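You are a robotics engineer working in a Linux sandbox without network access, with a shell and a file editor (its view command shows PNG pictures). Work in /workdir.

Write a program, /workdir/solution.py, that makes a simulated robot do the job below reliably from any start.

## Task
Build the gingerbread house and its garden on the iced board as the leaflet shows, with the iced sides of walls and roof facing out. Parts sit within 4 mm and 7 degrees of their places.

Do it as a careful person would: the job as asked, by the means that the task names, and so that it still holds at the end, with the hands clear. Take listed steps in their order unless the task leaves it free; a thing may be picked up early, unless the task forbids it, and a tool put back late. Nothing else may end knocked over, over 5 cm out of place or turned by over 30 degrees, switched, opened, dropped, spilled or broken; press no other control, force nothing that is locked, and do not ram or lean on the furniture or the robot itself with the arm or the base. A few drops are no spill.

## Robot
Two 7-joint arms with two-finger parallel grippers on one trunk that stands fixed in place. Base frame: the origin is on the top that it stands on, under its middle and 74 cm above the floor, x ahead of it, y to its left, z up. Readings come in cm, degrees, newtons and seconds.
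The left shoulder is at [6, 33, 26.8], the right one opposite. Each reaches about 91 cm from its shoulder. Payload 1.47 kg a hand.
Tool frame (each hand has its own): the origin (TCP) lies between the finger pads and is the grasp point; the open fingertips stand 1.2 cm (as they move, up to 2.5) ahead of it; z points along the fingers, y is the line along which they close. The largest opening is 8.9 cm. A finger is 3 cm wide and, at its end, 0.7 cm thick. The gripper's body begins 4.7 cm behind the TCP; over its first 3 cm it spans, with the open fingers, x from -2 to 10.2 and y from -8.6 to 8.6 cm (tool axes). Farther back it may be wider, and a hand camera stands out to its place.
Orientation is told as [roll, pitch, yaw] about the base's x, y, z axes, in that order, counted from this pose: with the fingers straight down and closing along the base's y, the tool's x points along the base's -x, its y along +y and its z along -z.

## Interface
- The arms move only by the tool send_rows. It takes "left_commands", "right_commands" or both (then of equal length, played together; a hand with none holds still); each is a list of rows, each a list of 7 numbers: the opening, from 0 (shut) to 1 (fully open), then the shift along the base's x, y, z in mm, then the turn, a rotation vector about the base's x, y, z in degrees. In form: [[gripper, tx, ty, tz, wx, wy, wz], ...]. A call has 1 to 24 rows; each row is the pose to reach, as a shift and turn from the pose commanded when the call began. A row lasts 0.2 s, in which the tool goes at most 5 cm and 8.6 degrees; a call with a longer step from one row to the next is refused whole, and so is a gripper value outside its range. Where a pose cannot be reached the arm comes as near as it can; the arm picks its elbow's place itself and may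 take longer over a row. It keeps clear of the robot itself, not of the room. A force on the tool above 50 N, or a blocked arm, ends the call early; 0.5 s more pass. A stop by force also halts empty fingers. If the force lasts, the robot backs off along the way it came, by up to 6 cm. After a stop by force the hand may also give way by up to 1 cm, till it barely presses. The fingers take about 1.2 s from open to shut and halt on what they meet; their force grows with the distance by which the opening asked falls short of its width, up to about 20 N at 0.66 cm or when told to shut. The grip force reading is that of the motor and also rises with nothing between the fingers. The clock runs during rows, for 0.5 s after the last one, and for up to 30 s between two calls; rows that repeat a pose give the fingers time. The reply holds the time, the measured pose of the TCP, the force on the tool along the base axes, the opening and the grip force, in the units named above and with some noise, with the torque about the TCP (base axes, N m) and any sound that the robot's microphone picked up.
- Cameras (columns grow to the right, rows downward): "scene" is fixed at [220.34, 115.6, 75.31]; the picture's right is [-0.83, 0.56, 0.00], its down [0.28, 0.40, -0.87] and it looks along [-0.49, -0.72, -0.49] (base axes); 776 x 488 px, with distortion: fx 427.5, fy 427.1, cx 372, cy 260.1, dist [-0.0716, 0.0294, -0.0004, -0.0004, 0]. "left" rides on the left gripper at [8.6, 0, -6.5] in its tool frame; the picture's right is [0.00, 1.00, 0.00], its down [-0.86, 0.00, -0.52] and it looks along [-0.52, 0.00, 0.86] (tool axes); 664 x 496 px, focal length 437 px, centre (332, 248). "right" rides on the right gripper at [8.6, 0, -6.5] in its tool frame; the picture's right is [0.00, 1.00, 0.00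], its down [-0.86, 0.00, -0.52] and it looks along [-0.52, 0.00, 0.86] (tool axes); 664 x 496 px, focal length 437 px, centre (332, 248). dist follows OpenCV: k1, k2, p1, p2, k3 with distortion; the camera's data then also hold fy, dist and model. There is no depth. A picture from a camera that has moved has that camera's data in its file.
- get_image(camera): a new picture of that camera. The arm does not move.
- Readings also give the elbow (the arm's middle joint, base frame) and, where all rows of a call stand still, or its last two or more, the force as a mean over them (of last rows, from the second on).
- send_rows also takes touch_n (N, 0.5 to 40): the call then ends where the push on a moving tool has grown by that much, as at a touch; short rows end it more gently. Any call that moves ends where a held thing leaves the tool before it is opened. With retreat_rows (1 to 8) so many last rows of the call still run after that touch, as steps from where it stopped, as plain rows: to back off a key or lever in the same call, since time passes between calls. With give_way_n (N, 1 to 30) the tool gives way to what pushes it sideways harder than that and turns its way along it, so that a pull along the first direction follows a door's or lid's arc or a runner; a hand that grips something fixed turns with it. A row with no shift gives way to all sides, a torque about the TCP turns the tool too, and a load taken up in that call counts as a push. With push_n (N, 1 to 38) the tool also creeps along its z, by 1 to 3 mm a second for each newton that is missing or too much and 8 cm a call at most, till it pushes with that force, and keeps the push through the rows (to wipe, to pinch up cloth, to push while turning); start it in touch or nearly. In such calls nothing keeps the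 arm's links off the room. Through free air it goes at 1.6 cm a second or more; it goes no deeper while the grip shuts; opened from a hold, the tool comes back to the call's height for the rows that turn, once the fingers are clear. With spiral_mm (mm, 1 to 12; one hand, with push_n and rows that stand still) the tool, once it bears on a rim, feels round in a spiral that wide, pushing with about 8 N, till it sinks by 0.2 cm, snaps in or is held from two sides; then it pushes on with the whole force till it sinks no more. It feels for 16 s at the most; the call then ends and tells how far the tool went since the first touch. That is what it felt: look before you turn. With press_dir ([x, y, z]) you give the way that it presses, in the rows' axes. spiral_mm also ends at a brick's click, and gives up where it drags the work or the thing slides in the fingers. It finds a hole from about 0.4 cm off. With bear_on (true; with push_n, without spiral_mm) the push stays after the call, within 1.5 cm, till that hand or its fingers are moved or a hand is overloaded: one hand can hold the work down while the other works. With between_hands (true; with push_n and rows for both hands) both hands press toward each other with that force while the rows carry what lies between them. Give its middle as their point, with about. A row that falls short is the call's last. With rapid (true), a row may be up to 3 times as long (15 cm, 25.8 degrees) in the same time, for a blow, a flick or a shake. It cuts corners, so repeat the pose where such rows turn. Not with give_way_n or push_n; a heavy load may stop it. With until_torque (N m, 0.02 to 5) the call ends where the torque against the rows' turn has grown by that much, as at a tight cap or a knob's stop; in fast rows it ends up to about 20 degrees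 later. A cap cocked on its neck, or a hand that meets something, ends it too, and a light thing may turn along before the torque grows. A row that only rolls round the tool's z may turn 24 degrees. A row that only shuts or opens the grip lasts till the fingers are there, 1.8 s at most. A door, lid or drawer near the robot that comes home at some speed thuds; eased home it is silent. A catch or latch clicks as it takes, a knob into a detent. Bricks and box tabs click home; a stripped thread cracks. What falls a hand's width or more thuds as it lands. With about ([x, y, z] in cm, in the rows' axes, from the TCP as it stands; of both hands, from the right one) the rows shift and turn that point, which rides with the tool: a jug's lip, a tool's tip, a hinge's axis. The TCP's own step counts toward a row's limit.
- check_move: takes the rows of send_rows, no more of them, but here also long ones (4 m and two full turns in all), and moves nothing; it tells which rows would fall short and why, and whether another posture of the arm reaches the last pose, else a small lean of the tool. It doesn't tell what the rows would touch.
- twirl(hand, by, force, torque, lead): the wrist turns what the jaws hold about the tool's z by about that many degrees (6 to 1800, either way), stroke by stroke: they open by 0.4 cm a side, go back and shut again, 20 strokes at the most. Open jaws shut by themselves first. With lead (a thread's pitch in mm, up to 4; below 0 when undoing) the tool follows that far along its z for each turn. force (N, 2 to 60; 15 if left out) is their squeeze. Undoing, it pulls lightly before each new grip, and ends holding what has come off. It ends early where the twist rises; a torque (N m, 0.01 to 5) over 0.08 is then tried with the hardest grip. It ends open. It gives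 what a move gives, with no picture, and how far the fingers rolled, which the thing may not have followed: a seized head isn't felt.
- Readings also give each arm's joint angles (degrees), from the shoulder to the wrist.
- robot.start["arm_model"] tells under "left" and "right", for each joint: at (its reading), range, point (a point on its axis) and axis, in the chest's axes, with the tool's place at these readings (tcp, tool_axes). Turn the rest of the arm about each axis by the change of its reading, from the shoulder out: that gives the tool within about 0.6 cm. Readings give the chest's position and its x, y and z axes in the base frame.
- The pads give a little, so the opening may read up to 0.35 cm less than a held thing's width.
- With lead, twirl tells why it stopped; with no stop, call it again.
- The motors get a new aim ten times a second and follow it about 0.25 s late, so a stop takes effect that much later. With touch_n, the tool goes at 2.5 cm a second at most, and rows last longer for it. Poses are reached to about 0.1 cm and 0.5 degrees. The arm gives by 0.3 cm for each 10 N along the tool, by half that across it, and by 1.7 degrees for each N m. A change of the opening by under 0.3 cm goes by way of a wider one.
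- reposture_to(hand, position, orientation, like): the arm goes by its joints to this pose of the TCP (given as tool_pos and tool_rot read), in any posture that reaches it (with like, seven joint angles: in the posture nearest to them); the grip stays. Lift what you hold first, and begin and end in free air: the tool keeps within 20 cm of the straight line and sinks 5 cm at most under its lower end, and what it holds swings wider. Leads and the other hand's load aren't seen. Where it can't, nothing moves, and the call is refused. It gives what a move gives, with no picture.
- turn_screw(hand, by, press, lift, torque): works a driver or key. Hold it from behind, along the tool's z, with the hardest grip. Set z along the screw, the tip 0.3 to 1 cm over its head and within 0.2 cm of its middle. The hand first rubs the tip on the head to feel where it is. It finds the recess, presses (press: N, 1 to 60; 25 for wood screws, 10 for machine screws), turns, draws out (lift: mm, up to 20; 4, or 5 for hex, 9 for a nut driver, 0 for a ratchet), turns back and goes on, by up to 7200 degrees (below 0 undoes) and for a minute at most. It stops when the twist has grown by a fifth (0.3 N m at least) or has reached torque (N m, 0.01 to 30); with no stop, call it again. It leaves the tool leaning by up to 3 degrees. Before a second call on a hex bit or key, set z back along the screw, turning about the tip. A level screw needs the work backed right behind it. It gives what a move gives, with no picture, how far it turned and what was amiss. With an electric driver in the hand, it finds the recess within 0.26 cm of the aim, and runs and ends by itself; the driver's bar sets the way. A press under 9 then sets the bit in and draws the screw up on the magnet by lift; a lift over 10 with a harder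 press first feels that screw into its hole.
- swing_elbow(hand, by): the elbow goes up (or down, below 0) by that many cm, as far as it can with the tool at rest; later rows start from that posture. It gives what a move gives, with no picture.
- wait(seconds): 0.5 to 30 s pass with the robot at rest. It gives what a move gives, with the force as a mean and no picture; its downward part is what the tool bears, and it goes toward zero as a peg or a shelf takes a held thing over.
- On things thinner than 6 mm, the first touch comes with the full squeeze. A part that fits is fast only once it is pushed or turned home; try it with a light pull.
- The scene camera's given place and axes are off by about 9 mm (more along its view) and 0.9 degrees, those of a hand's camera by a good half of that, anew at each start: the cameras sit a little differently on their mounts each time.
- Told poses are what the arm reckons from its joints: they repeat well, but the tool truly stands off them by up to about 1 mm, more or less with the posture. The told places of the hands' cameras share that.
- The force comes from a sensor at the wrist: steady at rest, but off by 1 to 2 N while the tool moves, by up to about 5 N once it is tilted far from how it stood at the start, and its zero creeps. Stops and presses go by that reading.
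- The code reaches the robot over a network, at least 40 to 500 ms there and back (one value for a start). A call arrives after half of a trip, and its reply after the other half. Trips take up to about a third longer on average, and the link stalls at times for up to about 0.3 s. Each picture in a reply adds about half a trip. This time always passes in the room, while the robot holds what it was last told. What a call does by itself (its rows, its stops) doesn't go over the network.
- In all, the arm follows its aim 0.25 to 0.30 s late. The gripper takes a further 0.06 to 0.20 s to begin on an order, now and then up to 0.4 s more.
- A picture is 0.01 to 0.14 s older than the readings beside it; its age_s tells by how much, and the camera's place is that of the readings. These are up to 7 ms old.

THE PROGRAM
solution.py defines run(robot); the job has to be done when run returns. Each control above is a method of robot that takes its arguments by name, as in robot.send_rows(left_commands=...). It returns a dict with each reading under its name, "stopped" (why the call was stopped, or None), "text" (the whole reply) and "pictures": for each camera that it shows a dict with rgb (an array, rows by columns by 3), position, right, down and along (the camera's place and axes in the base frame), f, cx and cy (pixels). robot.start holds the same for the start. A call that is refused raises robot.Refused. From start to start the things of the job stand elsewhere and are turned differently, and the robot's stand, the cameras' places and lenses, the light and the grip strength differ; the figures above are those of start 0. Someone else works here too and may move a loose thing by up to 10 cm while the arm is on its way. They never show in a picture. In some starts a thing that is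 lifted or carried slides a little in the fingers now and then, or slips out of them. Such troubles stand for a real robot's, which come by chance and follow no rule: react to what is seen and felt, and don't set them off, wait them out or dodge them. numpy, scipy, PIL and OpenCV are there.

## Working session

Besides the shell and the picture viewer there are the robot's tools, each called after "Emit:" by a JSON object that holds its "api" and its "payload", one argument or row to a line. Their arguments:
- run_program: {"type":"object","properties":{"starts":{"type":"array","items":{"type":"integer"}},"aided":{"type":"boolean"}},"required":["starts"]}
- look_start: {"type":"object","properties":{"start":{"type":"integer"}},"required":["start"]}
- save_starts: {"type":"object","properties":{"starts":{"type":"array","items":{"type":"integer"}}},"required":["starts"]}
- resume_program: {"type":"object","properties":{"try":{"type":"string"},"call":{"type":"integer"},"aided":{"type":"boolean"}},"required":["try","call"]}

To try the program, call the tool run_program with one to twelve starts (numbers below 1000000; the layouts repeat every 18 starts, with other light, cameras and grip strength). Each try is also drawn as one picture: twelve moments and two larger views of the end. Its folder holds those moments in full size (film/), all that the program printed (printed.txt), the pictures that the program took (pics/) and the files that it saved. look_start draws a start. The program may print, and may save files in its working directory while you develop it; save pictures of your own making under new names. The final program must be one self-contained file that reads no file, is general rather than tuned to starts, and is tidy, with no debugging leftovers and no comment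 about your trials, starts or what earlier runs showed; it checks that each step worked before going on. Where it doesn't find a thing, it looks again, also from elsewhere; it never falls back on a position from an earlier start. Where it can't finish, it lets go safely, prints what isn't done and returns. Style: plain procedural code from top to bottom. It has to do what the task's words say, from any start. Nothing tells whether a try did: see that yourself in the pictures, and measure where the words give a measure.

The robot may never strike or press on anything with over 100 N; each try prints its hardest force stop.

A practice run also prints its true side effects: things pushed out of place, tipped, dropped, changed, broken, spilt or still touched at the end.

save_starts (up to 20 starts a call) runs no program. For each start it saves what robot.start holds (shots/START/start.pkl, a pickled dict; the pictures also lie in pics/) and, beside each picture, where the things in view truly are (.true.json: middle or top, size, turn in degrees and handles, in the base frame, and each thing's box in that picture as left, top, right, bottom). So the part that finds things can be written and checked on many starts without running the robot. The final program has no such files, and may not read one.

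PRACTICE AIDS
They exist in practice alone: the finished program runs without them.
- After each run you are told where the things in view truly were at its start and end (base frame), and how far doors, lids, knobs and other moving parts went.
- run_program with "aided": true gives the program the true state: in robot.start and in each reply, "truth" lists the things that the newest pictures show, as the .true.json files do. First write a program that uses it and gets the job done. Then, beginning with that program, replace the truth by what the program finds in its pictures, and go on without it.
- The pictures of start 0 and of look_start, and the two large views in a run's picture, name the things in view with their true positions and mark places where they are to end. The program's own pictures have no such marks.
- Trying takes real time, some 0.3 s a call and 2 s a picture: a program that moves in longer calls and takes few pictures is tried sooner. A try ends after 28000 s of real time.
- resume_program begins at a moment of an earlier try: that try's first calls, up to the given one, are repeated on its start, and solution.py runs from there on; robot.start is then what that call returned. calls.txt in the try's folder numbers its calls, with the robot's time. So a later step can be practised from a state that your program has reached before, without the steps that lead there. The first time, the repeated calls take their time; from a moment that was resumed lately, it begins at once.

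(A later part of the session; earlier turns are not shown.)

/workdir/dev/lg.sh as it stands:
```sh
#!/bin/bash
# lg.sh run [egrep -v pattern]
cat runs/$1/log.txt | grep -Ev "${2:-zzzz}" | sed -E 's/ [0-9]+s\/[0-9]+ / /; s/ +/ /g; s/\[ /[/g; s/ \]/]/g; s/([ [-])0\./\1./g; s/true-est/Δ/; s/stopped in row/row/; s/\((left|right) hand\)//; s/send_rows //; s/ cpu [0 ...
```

Emit:
{"api": "run_program", "payload": {
  "starts": [0,2,3,6,7,8,10,11,14,15,16,17],
  "aided": true
}}

```text
start 0: the simulator could not run this start; take another

start 2: the program ran to its end; ended at 1749 s after 880 calls; force stops 0; side effects: none; picture: runs/024_start2/film.png
truly, at the start (base frame, cm): iced board middle [45.0, -7.2, 0.9], turned 92.0 degrees; gable with doorway middle [42.2, -44.2, 6.2], turned 89.0 degrees; gable with window middle [34.8, -44.0, 6.2], turned 89.0 degrees; red door cookie middle [45.8, 30.2, 3.2], turned 85.0 degrees; chimney cookie middle [26.2, 36.4, 2.1], turned -10.0 degrees; side wall cookie middle [50.2, -44.4, 3.8], turned 89.0 degrees; roof cookie middle [42.6, -30.2, 4.4], turned 89.0 degrees; tree cookie with a foot middle [44.2, 17.3, 3.6], turned 85.0 degrees; tree cookie with a tip middle [38.2, 17.8, 3.8], turned 85.0 degrees; candy cane middle [58.6, 13.8, 0.5], turned 156.0 degrees; side wall cookie middle [50.6, -30.4, 3.8], turned 89.0 degrees; roof cookie middle [35.1, -30.1, 4.4], turned 89.0 degrees; tree cookie with a foot middle [44.7, 23.7, 3.6], turned 85.0 degrees; tree cookie with a tip middle [38.8, 24.3, 3.8], turned 85.0 degrees; candy cane middle [27.7, 31.0, 0.5], turned -112.0 degrees; gumdrop middle [53.7, 22.9, 3.3], turned 85.0 degrees
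truly, at the end (base frame, cm): iced board middle [45.0, -7.2, 0.9], turned 92.0 degrees; gable with doorway middle [45.4, -7.2, 6.2], turned 92.0 degrees; gable with window middle [37.4, -7.5, 6.2], turned -88.0 degrees; red door cookie middle [47.7, -5.2, 3.2], turned 2.0 degrees; chimney cookie middle [41.7, -7.3, 13.6], turned -88.0 degrees; roof cookie middle [41.7, -10.6, 9.5], turned 2.0 degrees; tree cookie with a foot middle [49.8, -16.5, 3.6], turned 92.0 degrees; tree cookie with a tip middle [49.9, -16.5, 5.0], turned 2.0 degrees; candy cane middle [39.2, 4.1, 4.6], turned 92.0 degrees; side wall cookie middle [41.4, -2.6, 3.8], turned -178.0 degrees; roof cookie middle [41.5, -4.0, 9.5], turned -178.0 degrees; tree cookie with a foot middle [49.2, 2.5, 3.6], turned 92.0 degrees; tree cookie with a tip middle [49.2, 2.5, 5.0], turned 2.0 degrees; gumdrop middle [48.5, 22.0, 3.3], turned 94.0 degrees; gumdrop middle [52.9, -8.7, 2.1], turned 93.0 degrees; gumdrop middle [52.8, -5.1, 2.1], turned -147.0 degrees
FAILED gumdrop 4
Not done: gumdrop 4
[880 1749s/3760 p213] END

start 3: the program did not end by itself; ended at 58 s after 36 calls; force stops 0; side effects: none; picture: runs/024_start3/film.png
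truly, at the start (base frame, cm): iced board middle [46.0, -2.8, 0.9], turned 91.0 degrees; gable with doorway middle [47.6, -40.3, 6.2], turned 99.0 degrees; gable with window middle [40.1, -41.5, 6.2], turned 99.0 degrees; red door cookie middle [45.6, 30.9, 3.2], turned 90.0 degrees; chimney cookie middle [44.0, 45.7, 1.3], turned -177.0 degrees; side wall cookie middle [55.4, -39.0, 3.8], turned 99.0 degrees; roof cookie middle [45.3, -26.5, 4.4], turned 99.0 degrees; tree cookie with a foot middle [45.1, 17.9, 3.6], turned 90.0 degrees; tree cookie with a tip middle [39.1, 17.8, 3.8], turned 90.0 degrees; candy cane middle [40.6, 50.7, 0.5], turned 56.0 degrees; side wall cookie middle [53.2, -25.2, 3.8], turned 99.0 degrees; roof cookie middle [37.9, -27.7, 4.4], turned 99.0 degrees; tree cookie with a foot middle [45.1, 24.4, 3.6], turned 90.0 degrees; tree cookie with a tip middle [39.1, 24.3, 3.8], turned 90.0 degrees; candy cane middle [26.9, 30.2, 0.5], turned 26.0 degrees; gumdrop middle [54.1, 24.4, 3.3], turned 90.0 degrees
truly, at the end (base frame, cm): iced board middle [46.0, -2.8, 0.9], turned 91.0 degrees; gable with doorway middle [47.6, -40.3, 6.2], turned 99.0 degrees; gable with window middle [40.1, -41.5, 6.2], turned 99.0 degrees; red door cookie middle [45.6, 30.9, 3.2], turned 90.0 degrees; chimney cookie middle [44.0, 45.7, 1.3], turned -177.0 degrees; side wall cookie middle [55.4, -39.0, 3.8], turned 99.0 degrees; roof cookie middle [45.3, -26.5, 4.4], turned 99.0 degrees; tree cookie with a foot middle [45.1, 17.9, 3.6], turned 90.0 degrees; tree cookie with a tip middle [39.1, 17.8, 3.8], turned 90.0 degrees; candy cane middle [40.6, 50.7, 0.5], turned 56.0 degrees; side wall cookie middle [53.2, -25.2, 3.8], turned 99.0 degrees;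 roof cookie middle [37.9, -27.7, 4.4], turned 99.0 degrees; tree cookie with a foot middle [45.1, 24.4, 3.6], turned 90.0 degrees; tree cookie with a tip middle [39.1, 24.3, 3.8], turned 90.0 degrees; candy cane middle [26.9, 30.2, 0.5], turned 26.0 degrees; gumdrop middle [54.1, 24.4, 3.3], turned 90.0 degrees

start 6: the simulator could not run this start; take another

start 7: the program ran to its end; ended at 1724 s after 808 calls; force stops 0; side effects: none; picture: runs/024_start7/film.png
truly, at the start (base frame, cm): iced board middle [43.0, -3.0, 0.9], turned 90.0 degrees; gable with doorway middle [47.4, -40.4, 6.2], turned 92.0 degrees; gable with window middle [39.9, -40.6, 6.2], turned 92.0 degrees; red door cookie middle [43.6, 31.8, 3.2], turned 83.0 degrees; chimney cookie middle [62.9, 23.1, 2.1], turned -84.0 degrees; side wall cookie middle [55.4, -40.2, 3.8], turned 92.0 degrees; roof cookie middle [47.0, -26.4, 4.4], turned 92.0 degrees; tree cookie with a foot middle [41.7, 19.0, 3.6], turned 83.0 degrees; tree cookie with a tip middle [35.7, 19.6, 3.8], turned 83.0 degrees; candy cane middle [58.5, 9.9, 0.5], turned 110.0 degrees; side wall cookie middle [55.0, -26.2, 3.8], turned 92.0 degrees; roof cookie middle [39.5, -26.6, 4.4], turned 92.0 degrees; tree cookie with a foot middle [42.4, 25.4, 3.6], turned 83.0 degrees; tree cookie with a tip middle [36.4, 26.1, 3.8], turned 83.0 degrees; candy cane middle [44.7, 10.7, 1.6], turned -144.0 degrees; gumdrop middle [51.3, 24.4, 3.3], turned 83.0 degrees
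truly, at the end (base frame, cm): iced board middle [43.0, -3.0, 0.9], turned 90.0 degrees; gable with doorway middle [43.4, -3.0, 6.2], turned 90.0 degrees; gable with window middle [35.4, -3.0, 6.2], turned -90.0 degrees; red door cookie middle [45.8, -1.2, 3.2], turned 0.0 degrees; chimney cookie middle [39.5, -3.0, 13.6], turned 90.0 degrees; roof cookie middle [39.7, -6.3, 9.5], turned 0.0 degrees; tree cookie with a foot middle [47.5, -12.5, 3.6], turned 90.0 degrees; tree cookie with a tip middle [47.6, -12.4, 5.0], turned 0.0 degrees; candy cane middle [37.5, -14.4, 4.6], turned -90.0 degrees; side wall cookie middle [39.5, 1.6, 3.8], turned 180.0 degrees; roof cookie middle [39.4, 0.3, 9.5], turned -180.0 degrees; tree cookie with a foot middle [47.5, 6.5, 3.6], turned -90.0 degrees; tree cookie with a tip middle [47.5, 6.5, 5.0], turned 0.0 degrees; candy cane middle [37.4, 8.4, 4.6], turned 90.0 degrees; gumdrop middle [50.8, -8.4, 2.1], turned 90.0 degrees; gumdrop middle [50.8, -4.8, 2.1], turned -89.0 degrees
The house and its garden are built.
[808 1724s/3565 p197] END

start 8: the program ran to its end; ended at 1412 s after 690 calls; force stops 0; side effects: none; picture: runs/024_start8/film.png
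truly, at the start (base frame, cm): iced board middle [40.3, -5.8, 0.9], turned 135.0 degrees; gable with doorway middle [65.6, -34.5, 6.2], turned 124.0 degrees; gable with window middle [59.4, -38.7, 6.2], turned 124.0 degrees; red door cookie middle [18.0, 17.3, 3.2], turned 135.0 degrees; chimney cookie middle [4.6, 10.1, 2.1], turned -136.0 degrees; side wall cookie middle [72.2, -30.0, 3.8], turned 124.0 degrees; roof cookie middle [57.7, -22.9, 4.4], turned 124.0 degrees; tree cookie with a foot middle [26.9, 7.8, 3.6], turned 135.0 degrees; tree cookie with a tip middle [22.6, 3.5, 3.8], turned 135.0 degrees; candy cane middle [36.3, 19.6, 0.5], turned -147.0 degrees; side wall cookie middle [64.3, -18.4, 3.8], turned 124.0 degrees; roof cookie middle [51.5, -27.2, 4.4], turned 124.0 degrees; tree cookie with a foot middle [22.3, 12.4, 3.6], turned 135.0 degrees; tree cookie with a tip middle [18.0, 8.1, 3.8], turned 135.0 degrees; candy cane middle [26.7, 31.2, 0.5], turned -126.0 degrees; gumdrop middle [28.6, 18.7, 3.3], turned 135.0 degrees
truly, at the end (base frame, cm): iced board middle [40.3, -5.8, 0.9], turned 135.0 degrees; gable with doorway middle [40.7, -5.4, 6.2], turned 135.0 degrees; gable with window middle [34.8, -11.2, 6.2], turned -45.0 degrees; red door cookie middle [40.9, -2.6, 3.2], turned -135.0 degrees; chimney cookie middle [4.6, 10.1, 2.1], turned -136.0 degrees; roof cookie middle [40.1, -10.7, 9.5], turned 45.0 degrees; tree cookie with a foot middle [50.1, -9.3, 3.6], turned 135.0 degrees; tree cookie with a tip middle [50.1, -9.3, 5.0], turned 46.0 degrees; candy cane middle [36.3, 19.6, 0.5], turned -147.0 degrees; side wall cookie middle [34.4, -5.0, 3.8], turned -135.0 degrees; roof cookie middle [35.5, -5.8, 9.5], turned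 -135.0 degrees; tree cookie with a foot middle [36.7, 4.1, 3.6], turned 135.0 degrees; tree cookie with a tip middle [36.6, 4.1, 5.0], turned 45.0 degrees; candy cane middle [8.7, 15.8, 4.6], turned -112.0 degrees; gumdrop middle [49.6, -4.1, 2.1], turned 135.0 degrees; gumdrop middle [27.4, 20.4, 2.6], turned 57.0 degrees
FAILED chimney
FAILED left candy cane
FAILED right candy cane
FAILED gumdrop 3
FAILED gumdrop 4
Not done: chimney, left candy cane, right candy cane, gumdrop 3, gumdrop 4
[690 1412s/3064 p157] END

start 10: the program ran to its end; ended at 2090 s after 1109 calls; force stops 0; side effects: none; picture: runs/024_start10/film.png
truly, at the start (base frame, cm): iced board middle [41.7, -3.0, 0.9], turned 92.0 degrees; gable with doorway middle [41.3, -41.5, 6.2], turned 88.0 degrees; gable with window middle [33.8, -41.2, 6.2], turned 88.0 degrees; red door cookie middle [44.2, 37.0, 3.2], turned 76.0 degrees; chimney cookie middle [31.7, 42.3, 1.9], turned -54.0 degrees; side wall cookie middle [49.3, -41.9, 3.8], turned 88.0 degrees; roof cookie middle [41.9, -27.5, 4.4], turned 88.0 degrees; tree cookie with a foot middle [40.6, 24.5, 3.6], turned 76.0 degrees; tree cookie with a tip middle [34.7, 25.9, 3.8], turned 76.0 degrees; candy cane middle [59.9, 8.2, 0.5], turned -73.0 degrees; side wall cookie middle [49.9, -27.9, 3.8], turned 88.0 degrees; roof cookie middle [34.4, -27.2, 4.4], turned 88.0 degrees; tree cookie with a foot middle [42.1, 30.8, 3.6], turned 76.0 degrees; tree cookie with a tip middle [36.3, 32.2, 3.8], turned 76.0 degrees; candy cane middle [30.5, 34.4, 0.5], turned -41.0 degrees; gumdrop middle [50.9, 28.6, 3.3], turned 76.0 degrees
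truly, at the end (base frame, cm): iced board middle [41.7, -3.0, 0.9], turned 92.0 degrees; gable with doorway middle [42.4, -3.0, 6.2], turned 92.0 degrees; gable with window middle [34.1, -3.3, 6.2], turned -88.0 degrees; red door cookie middle [44.5, -1.1, 3.2], turned 3.0 degrees; chimney cookie middle [38.2, -3.2, 13.6], turned -88.0 degrees; side wall cookie middle [38.4, -7.8, 3.8], turned 2.0 degrees; roof cookie middle [38.5, -6.5, 9.5], turned 2.0 degrees; tree cookie with a foot middle [46.6, -12.3, 3.6], turned 92.0 degrees; tree cookie with a tip middle [46.6, -12.3, 5.0], turned 2.0 degrees; candy cane middle [36.6, -14.6, 4.6], turned -88.0 degrees; side wall cookie middle [38.0, 1.5, 3.8], turned -178.0 degrees; roof cookie middle [38.1, 0.1, 9.5], turned -178.0 degrees; tree cookie with a foot middle [45.8, 6.6, 3.6], turned -88.0 degrees; tree cookie with a tip middle [45.8, 6.6, 5.0], turned 2.0 degrees; candy cane middle [35.7, 8.0, 4.7], turned 92.0 degrees; gumdrop middle [49.8, -8.1, 2.1], turned 92.0 degrees
The house and its garden are built.
[1109 2090s/4226 p233] END

start 11: the program ran to its end; ended at 1970 s after 925 calls; force stops 0; side effects: none; picture: runs/024_start11/film.png
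truly, at the start (base frame, cm): iced board middle [48.7, 2.0, 0.9], turned -3.0 degrees; gable with doorway middle [41.8, -34.0, 6.2], turned 70.0 degrees; gable with window middle [34.7, -31.5, 6.2], turned 70.0 degrees; red door cookie middle [45.0, 34.5, 3.2], turned 90.0 degrees; chimney cookie middle [55.0, 47.2, 2.1], turned 72.0 degrees; side wall cookie middle [49.3, -36.8, 3.8], turned 70.0 degrees; roof cookie middle [46.6, -20.9, 4.4], turned 70.0 degrees; tree cookie with a foot middle [44.5, 21.5, 3.6], turned 90.0 degrees; tree cookie with a tip middle [38.5, 21.5, 3.8], turned 90.0 degrees; candy cane middle [58.6, 40.9, 2.3], turned -68.0 degrees; side wall cookie middle [54.1, -23.7, 3.8], turned 70.0 degrees; roof cookie middle [39.6, -18.3, 4.4], turned 70.0 degrees; tree cookie with a foot middle [44.5, 28.0, 3.6], turned 90.0 degrees; tree cookie with a tip middle [38.5, 28.0, 3.8], turned 90.0 degrees; candy cane middle [33.5, 40.5, 0.5], turned 15.0 degrees; gumdrop middle [53.5, 28.0, 3.3], turned 90.0 degrees
truly, at the end (base frame, cm): iced board middle [48.7, 2.0, 0.9], turned -3.0 degrees; gable with doorway middle [48.7, 1.4, 6.2], turned -3.0 degrees; gable with window middle [49.2, 9.7, 6.2], turned 177.0 degrees; red door cookie middle [50.3, -0.9, 3.2], turned -94.0 degrees; chimney cookie middle [48.9, 5.6, 13.6], turned 177.0 degrees; side wall cookie middle [44.3, 5.8, 3.8], turned -93.0 degrees; roof cookie middle [45.6, 5.7, 9.5], turned -93.0 degrees; tree cookie with a foot middle [39.0, -2.0, 3.6], turned 177.0 degrees; tree cookie with a tip middle [38.9, -1.9, 5.0], turned -93.0 degrees; candy cane middle [37.7, 8.2, 4.6], turned 176.0 degrees; side wall cookie middle [53.6, 5.3, 3.8], turned 87.0 degrees; roof cookie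 middle [52.2, 5.3, 9.5], turned 87.0 degrees; tree cookie with a foot middle [58.0, -3.0, 3.6], turned 177.0 degrees; tree cookie with a tip middle [58.0, -3.0, 5.0], turned -93.0 degrees; candy cane middle [60.4, 6.9, 4.6], turned -4.0 degrees; gumdrop middle [43.0, -5.4, 2.1], turned -3.0 degrees
FAILED gumdrop 3
Not done: gumdrop 3
[925 1970s/3824 p224] END

start 14: the program ran to its end; ended at 1837 s after 971 calls; force stops 0; side effects: none; picture: runs/024_start14/film.png
truly, at the start (base frame, cm): iced board middle [48.8, -14.1, 0.9], turned 91.0 degrees; gable with doorway middle [42.9, -54.4, 6.2], turned 99.0 degrees; gable with window middle [35.4, -55.5, 6.2], turned 99.0 degrees; red door cookie middle [45.0, 19.5, 3.2], turned 90.0 degrees; chimney cookie middle [40.8, 32.5, 1.3], turned 171.0 degrees; side wall cookie middle [50.8, -53.2, 3.8], turned 99.0 degrees; roof cookie middle [40.8, -40.5, 4.4], turned 99.0 degrees; tree cookie with a foot middle [44.5, 6.5, 3.6], turned 90.0 degrees; tree cookie with a tip middle [38.5, 6.5, 3.8], turned 90.0 degrees; candy cane middle [34.2, 3.8, 0.5], turned -19.0 degrees; side wall cookie middle [48.7, -39.4, 3.8], turned 99.0 degrees; roof cookie middle [33.4, -41.7, 4.4], turned 99.0 degrees; tree cookie with a foot middle [44.5, 13.0, 3.6], turned 90.0 degrees; tree cookie with a tip middle [38.5, 13.0, 3.8], turned 90.0 degrees; candy cane middle [59.8, 7.2, 0.5], turned 174.0 degrees; gumdrop middle [53.5, 13.0, 3.3], turned 90.0 degrees
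truly, at the end (base frame, cm): iced board middle [48.8, -14.1, 0.9], turned 91.0 degrees; gable with doorway middle [49.5, -14.1, 6.2], turned 91.0 degrees; gable with window middle [41.1, -14.3, 6.2], turned -89.0 degrees; red door cookie middle [51.6, -12.2, 3.2], turned -179.0 degrees; chimney cookie middle [45.3, -14.2, 13.6], turned 91.0 degrees; side wall cookie middle [45.4, -18.8, 3.8], turned 1.0 degrees; roof cookie middle [45.4, -17.5, 9.5], turned 1.0 degrees; tree cookie with a foot middle [53.5, -23.5, 3.6], turned 91.0 degrees; tree cookie with a tip middle [53.5, -23.6, 5.0], turned 1.0 degrees; candy cane middle [43.5, -25.6, 4.6], turned -89.0 degrees; side wall cookie middle [45.2, -9.5, 3.8], turned -179.0 degrees; roof cookie middle [45.3, -10.8, 9.5], turned -179.0 degrees; tree cookie with a foot middle [53.2, -4.5, 3.6], turned 91.0 degrees; tree cookie with a tip middle [53.2, -4.6, 5.0], turned 1.0 degrees; candy cane middle [43.1, -2.8, 4.6], turned 91.0 degrees; gumdrop middle [56.7, -19.3, 2.1], turned 75.0 degrees
FAILED gumdrop 3
FAILED gumdrop 4
Not done: gumdrop 3, gumdrop 4
[971 1837s/3780 p239] END

start 15: the program ran to its end; ended at 2674 s after 1311 calls; force stops 0; side effects: gh tree b1 broken; picture: runs/024_start15/film.png
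truly, at the start (base frame, cm): iced board middle [48.3, 6.4, 0.9], turned 83.0 degrees; gable with doorway middle [45.0, -32.3, 6.2], turned 98.0 degrees; gable with window middle [37.6, -33.4, 6.2], turned 98.0 degrees; red door cookie middle [45.0, 39.5, 3.2], turned 90.0 degrees; chimney cookie middle [55.1, 52.1, 2.1], turned 79.0 degrees; side wall cookie middle [52.9, -31.1, 3.8], turned 98.0 degrees; roof cookie middle [42.9, -18.4, 4.4], turned 98.0 degrees; tree cookie with a foot middle [44.5, 26.5, 3.6], turned 90.0 degrees; tree cookie with a tip middle [38.5, 26.5, 3.8], turned 90.0 degrees; candy cane middle [62.6, 35.3, 0.5], turned 11.0 degrees; side wall cookie middle [50.9, -17.2, 3.8], turned 98.0 degrees; roof cookie middle [35.5, -19.5, 4.4], turned 98.0 degrees; tree cookie with a foot middle [44.5, 33.0, 3.6], turned 90.0 degrees; tree cookie with a tip middle [38.5, 33.0, 3.8], turned 90.0 degrees; candy cane middle [21.5, 36.9, 0.5], turned -79.0 degrees; gumdrop middle [53.5, 33.0, 3.3], turned 90.0 degrees
truly, at the end (base frame, cm): iced board middle [48.3, 6.4, 0.9], turned 83.0 degrees; gable with doorway middle [48.9, 6.3, 6.2], turned 83.0 degrees; gable with window middle [40.6, 7.3, 6.2], turned -97.0 degrees; red door cookie middle [51.3, 7.9, 3.2], turned -7.0 degrees; chimney cookie middle [44.7, 6.8, 13.6], turned -97.0 degrees; roof cookie middle [44.4, 3.5, 9.5], turned -7.0 degrees; tree cookie with a foot middle [51.6, -3.5, 3.6], turned 82.0 degrees; tree cookie with a tip middle [51.6, -3.6, 5.0], turned -7.0 degrees; candy cane middle [53.7, 31.2, 2.5], turned 163.0 degrees; side wall cookie middle [45.4, 11.4, 3.8], turned 173.0 degrees; roof cookie middle [45.1, 10.1, 9.5], turned 173.0 degrees; tree cookie with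 a foot middle [53.8, 15.3, 3.6], turned 83.0 degrees; tree cookie with a tip middle [954.7, -1305.2, -6070.8], turned 90.0 degrees; candy cane middle [41.5, -4.3, 4.6], turned -97.0 degrees; gumdrop middle [54.0, 33.4, 3.3], turned 90.0 degrees; gumdrop middle [55.8, 3.7, 2.1], turned -94.0 degrees
FAILED right tree tip
FAILED right candy cane
FAILED gumdrop 3
FAILED gumdrop 4
Not done: right tree tip, right candy cane, gumdrop 3, gumdrop 4
[1311 2674s/5157 p338] END

start 16: the program ran to its end; ended at 1401 s after 748 calls; force stops 0; side effects: none; picture: runs/024_start16/film.png
truly, at the start (base frame, cm): iced board middle [47.5, -4.4, 0.9], turned 12.0 degrees; gable with doorway middle [45.1, -40.7, 6.2], turned 80.0 degrees; gable with window middle [37.8, -39.4, 6.2], turned 80.0 degrees; red door cookie middle [45.0, 29.5, 3.2], turned 90.0 degrees; chimney cookie middle [33.7, 21.2, 2.1], turned -102.0 degrees; side wall cookie middle [53.0, -42.2, 3.8], turned 80.0 degrees; roof cookie middle [47.7, -27.0, 4.4], turned 80.0 degrees; tree cookie with a foot middle [44.5, 16.5, 3.6], turned 90.0 degrees; tree cookie with a tip middle [38.5, 16.5, 3.8], turned 90.0 degrees; candy cane middle [32.9, 50.0, 0.5], turned 128.0 degrees; side wall cookie middle [55.6, -28.4, 3.8], turned 80.0 degrees; roof cookie middle [40.3, -25.6, 4.4], turned 80.0 degrees; tree cookie with a foot middle [44.5, 23.0, 3.6], turned 90.0 degrees; tree cookie with a tip middle [38.5, 23.0, 3.8], turned 90.0 degrees; candy cane middle [50.6, 47.0, 0.5], turned 19.0 degrees; gumdrop middle [53.5, 23.0, 3.3], turned 90.0 degrees
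truly, at the end (base frame, cm): iced board middle [47.5, -4.4, 0.9], turned 12.0 degrees; gable with doorway middle [47.7, -5.1, 6.2], turned 12.0 degrees; gable with window middle [45.9, 3.0, 6.2], turned -168.0 degrees; red door cookie middle [49.9, -6.8, 3.2], turned -77.0 degrees; chimney cookie middle [46.8, -1.0, 13.6], turned 12.0 degrees; roof cookie middle [43.5, -1.6, 9.5], turned -78.0 degrees; tree cookie with a foot middle [39.2, -10.8, 3.6], turned 12.0 degrees; tree cookie with a tip middle [39.2, -10.8, 5.0], turned -78.0 degrees; candy cane middle [57.5, 3.4, 4.6], turned 11.0 degrees; side wall cookie middle [51.3, 0.0, 3.8], turned 102.0 degrees; roof cookie middle [50.0, -0.2, 9.5], turned 102.0 degrees; tree cookie with a foot middle [57.8, -6.8, 3.6], turned -168.0 degrees; tree cookie with a tip middle [57.7, -6.8, 5.0], turned -77.0 degrees; candy cane middle [35.2, -1.5, 4.6], turned -168.0 degrees; gumdrop middle [47.5, -12.5, 2.1], turned -167.0 degrees; gumdrop middle [51.0, -11.7, 2.1], turned -47.0 degrees
The house and its garden are built.
[748 1401s/3125 p173] END

start 17: the program did not end by itself; ended at 92 s after 46 calls; force stops 0; side effects: none; picture: runs/024_start17/film.png
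truly, at the start (base frame, cm): iced board middle [48.0, -6.7, 0.9], turned -6.0 degrees; gable with doorway middle [41.4, -41.1, 6.2], turned 90.0 degrees; gable with window middle [33.9, -41.1, 6.2], turned 90.0 degrees; red door cookie middle [45.0, 29.5, 3.2], turned 90.0 degrees; chimney cookie middle [61.8, 22.4, 1.9], turned -11.0 degrees; side wall cookie middle [49.4, -41.1, 3.8], turned 90.0 degrees; roof cookie middle [41.4, -27.1, 4.4], turned 90.0 degrees; tree cookie with a foot middle [44.5, 16.5, 3.6], turned 90.0 degrees; tree cookie with a tip middle [38.5, 16.5, 3.8], turned 90.0 degrees; candy cane middle [27.2, 32.4, 0.5], turned -169.0 degrees; side wall cookie middle [49.4, -27.1, 3.8], turned 90.0 degrees; roof cookie middle [33.9, -27.1, 4.4], turned 90.0 degrees; tree cookie with a foot middle [44.5, 23.0, 3.6], turned 90.0 degrees; tree cookie with a tip middle [38.5, 23.0, 3.8], turned 90.0 degrees; candy cane middle [62.3, 12.6, 0.5], turned -22.0 degrees; gumdrop middle [53.5, 23.0, 3.3], turned 90.0 degrees
truly, at the end (base frame, cm): iced board middle [48.0, -6.7, 0.9], turned -6.0 degrees; gable with doorway middle [41.4, -41.1, 6.2], turned 90.0 degrees; gable with window middle [33.9, -41.1, 6.2], turned 90.0 degrees; red door cookie middle [45.0, 29.5, 3.2], turned 90.0 degrees; chimney cookie middle [61.8, 22.4, 1.9], turned -11.0 degrees; side wall cookie middle [49.4, -41.1, 3.8], turned 90.0 degrees; roof cookie middle [41.4, -27.1, 4.4], turned 90.0 degrees; tree cookie with a foot middle [44.5, 16.5, 3.6], turned 90.0 degrees; tree cookie with a tip middle [38.5, 16.5, 3.8], turned 90.0 degrees; candy cane middle [27.2, 32.4, 0.5], turned -169.0 degrees; side wall cookie middle [49.4, -27.1, 3.8], turned 90.0 degrees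; roof cookie middle [33.9, -27.1, 4.4], turned 90.0 degrees; tree cookie with a foot middle [44.5, 23.0, 3.6], turned 90.0 degrees; tree cookie with a tip middle [38.5, 23.0, 3.8], turned 90.0 degrees; candy cane middle [62.3, 12.6, 0.5], turned -22.0 degrees; gumdrop middle [53.5, 23.0, 3.3], turned 90.0 degrees
```

```bash
cd /workdir; free -m; cat /sys/fs/cgroup/memory.max /sys/fs/cgroup/memory.events 2>/dev/null | tr '\n' ' '; df -h /workdir | tail -1; du -sh runs; ls runs/024_start3 runs/024_start0; cat runs/024_start3/printed.txt | tail -3; tail -2 runs/024_start3/calls.txt | cut -c1-200;  tail -2 runs/024_start17/calls.txt | cut -c1-200
```

```text
               total        used        free      shared  buff/cache   available
Mem:            3984         352        3413          13         448        3631
Swap:              0           0           0
/dev/vda        252G  4.7G   77G   6% /
3.1G	runs
runs/024_start0:
pics
printed.txt
solution.py

runs/024_start3:
calls.txt
film
film.png
pics
printed.txt
solution.py
35 58.2 s reposture_to
36 58.2 s get_image
45 90.5 s reposture_to
46 91.5 s get_image
```

```bash
cd /workdir && sec(){ dev/lg.sh $1 "fit fit_deck|settle|line_up" | awk "/FILL $2/{f=1;next} f{print} /FILL $3/{if(f)exit}" | cut -c1-130; }; sec 024_start2 "gumdrop 3" "gumdrop 4"; echo; sec 024_start11 "gumdrop 2" "gumdrop 3"
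```

```text
[866 p207] next_move ===== gumdrop 4 NONE
[870 p209] pin_down orange gumdrop True [48.52 22.09 2.84] [.01 . -1.] Δ [-.02 -.09 .46] y94 t0
[870 p209] find_again orange gumdrop True Δ [-.02 -.09 .46] y94 t0
[870 p209] next_move ===== gumdrop 4 NONE
[870 p209] FILL gumdrop 4 False

[872 p208] next_move ===== gumdrop 3 NONE
[877 p210] pin_down purple gumdrop True [53. 29.98 2.76] [-.01 .01 -1.] Δ [-10. -35.38 -.66] y-3 t0
[877 p210] find_again purple gumdrop True Δ [-10. -35.38 -.66] y-3 t0
[877 p210] next_move ===== gumdrop 3 NONE
[877 p210] FILL gumdrop 3 False
```

```bash
cd /workdir && ls && wc -l src/*.py && cat mk.sh && free -m
```

```text
dev
mk.sh
pics
runs
shots
solution.py
src
start0
v
  276 src/a_geometry.py
  324 src/b_arms.py
  424 src/c_vision.py
  265 src/d_finding.py
  202 src/e_planning.py
  194 src/f_handling.py
  138 src/g_job.py
 1823 total
#!/bin/bash
# mk.sh [final|extra.py]
cd /workdir; python3 - "$@" <<'P'
import glob,sys
s='\n\n'.join(open(f).read() for f in sorted(glob.glob('src/*.py')))
if sys.argv[1:]!=['final']: s+=''.join(open(f).read() for f in sys.argv[1:])+open('dev/debug.py').read()
open('solution.py','w').write(s);compile(s,'solution.py','exec');print(len(s.split('\n')),'lines')
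P
               total        used        free      shared  buff/cache   available
Mem:            3984         357        3409          13         448        3627
Swap:              0           0           0
```

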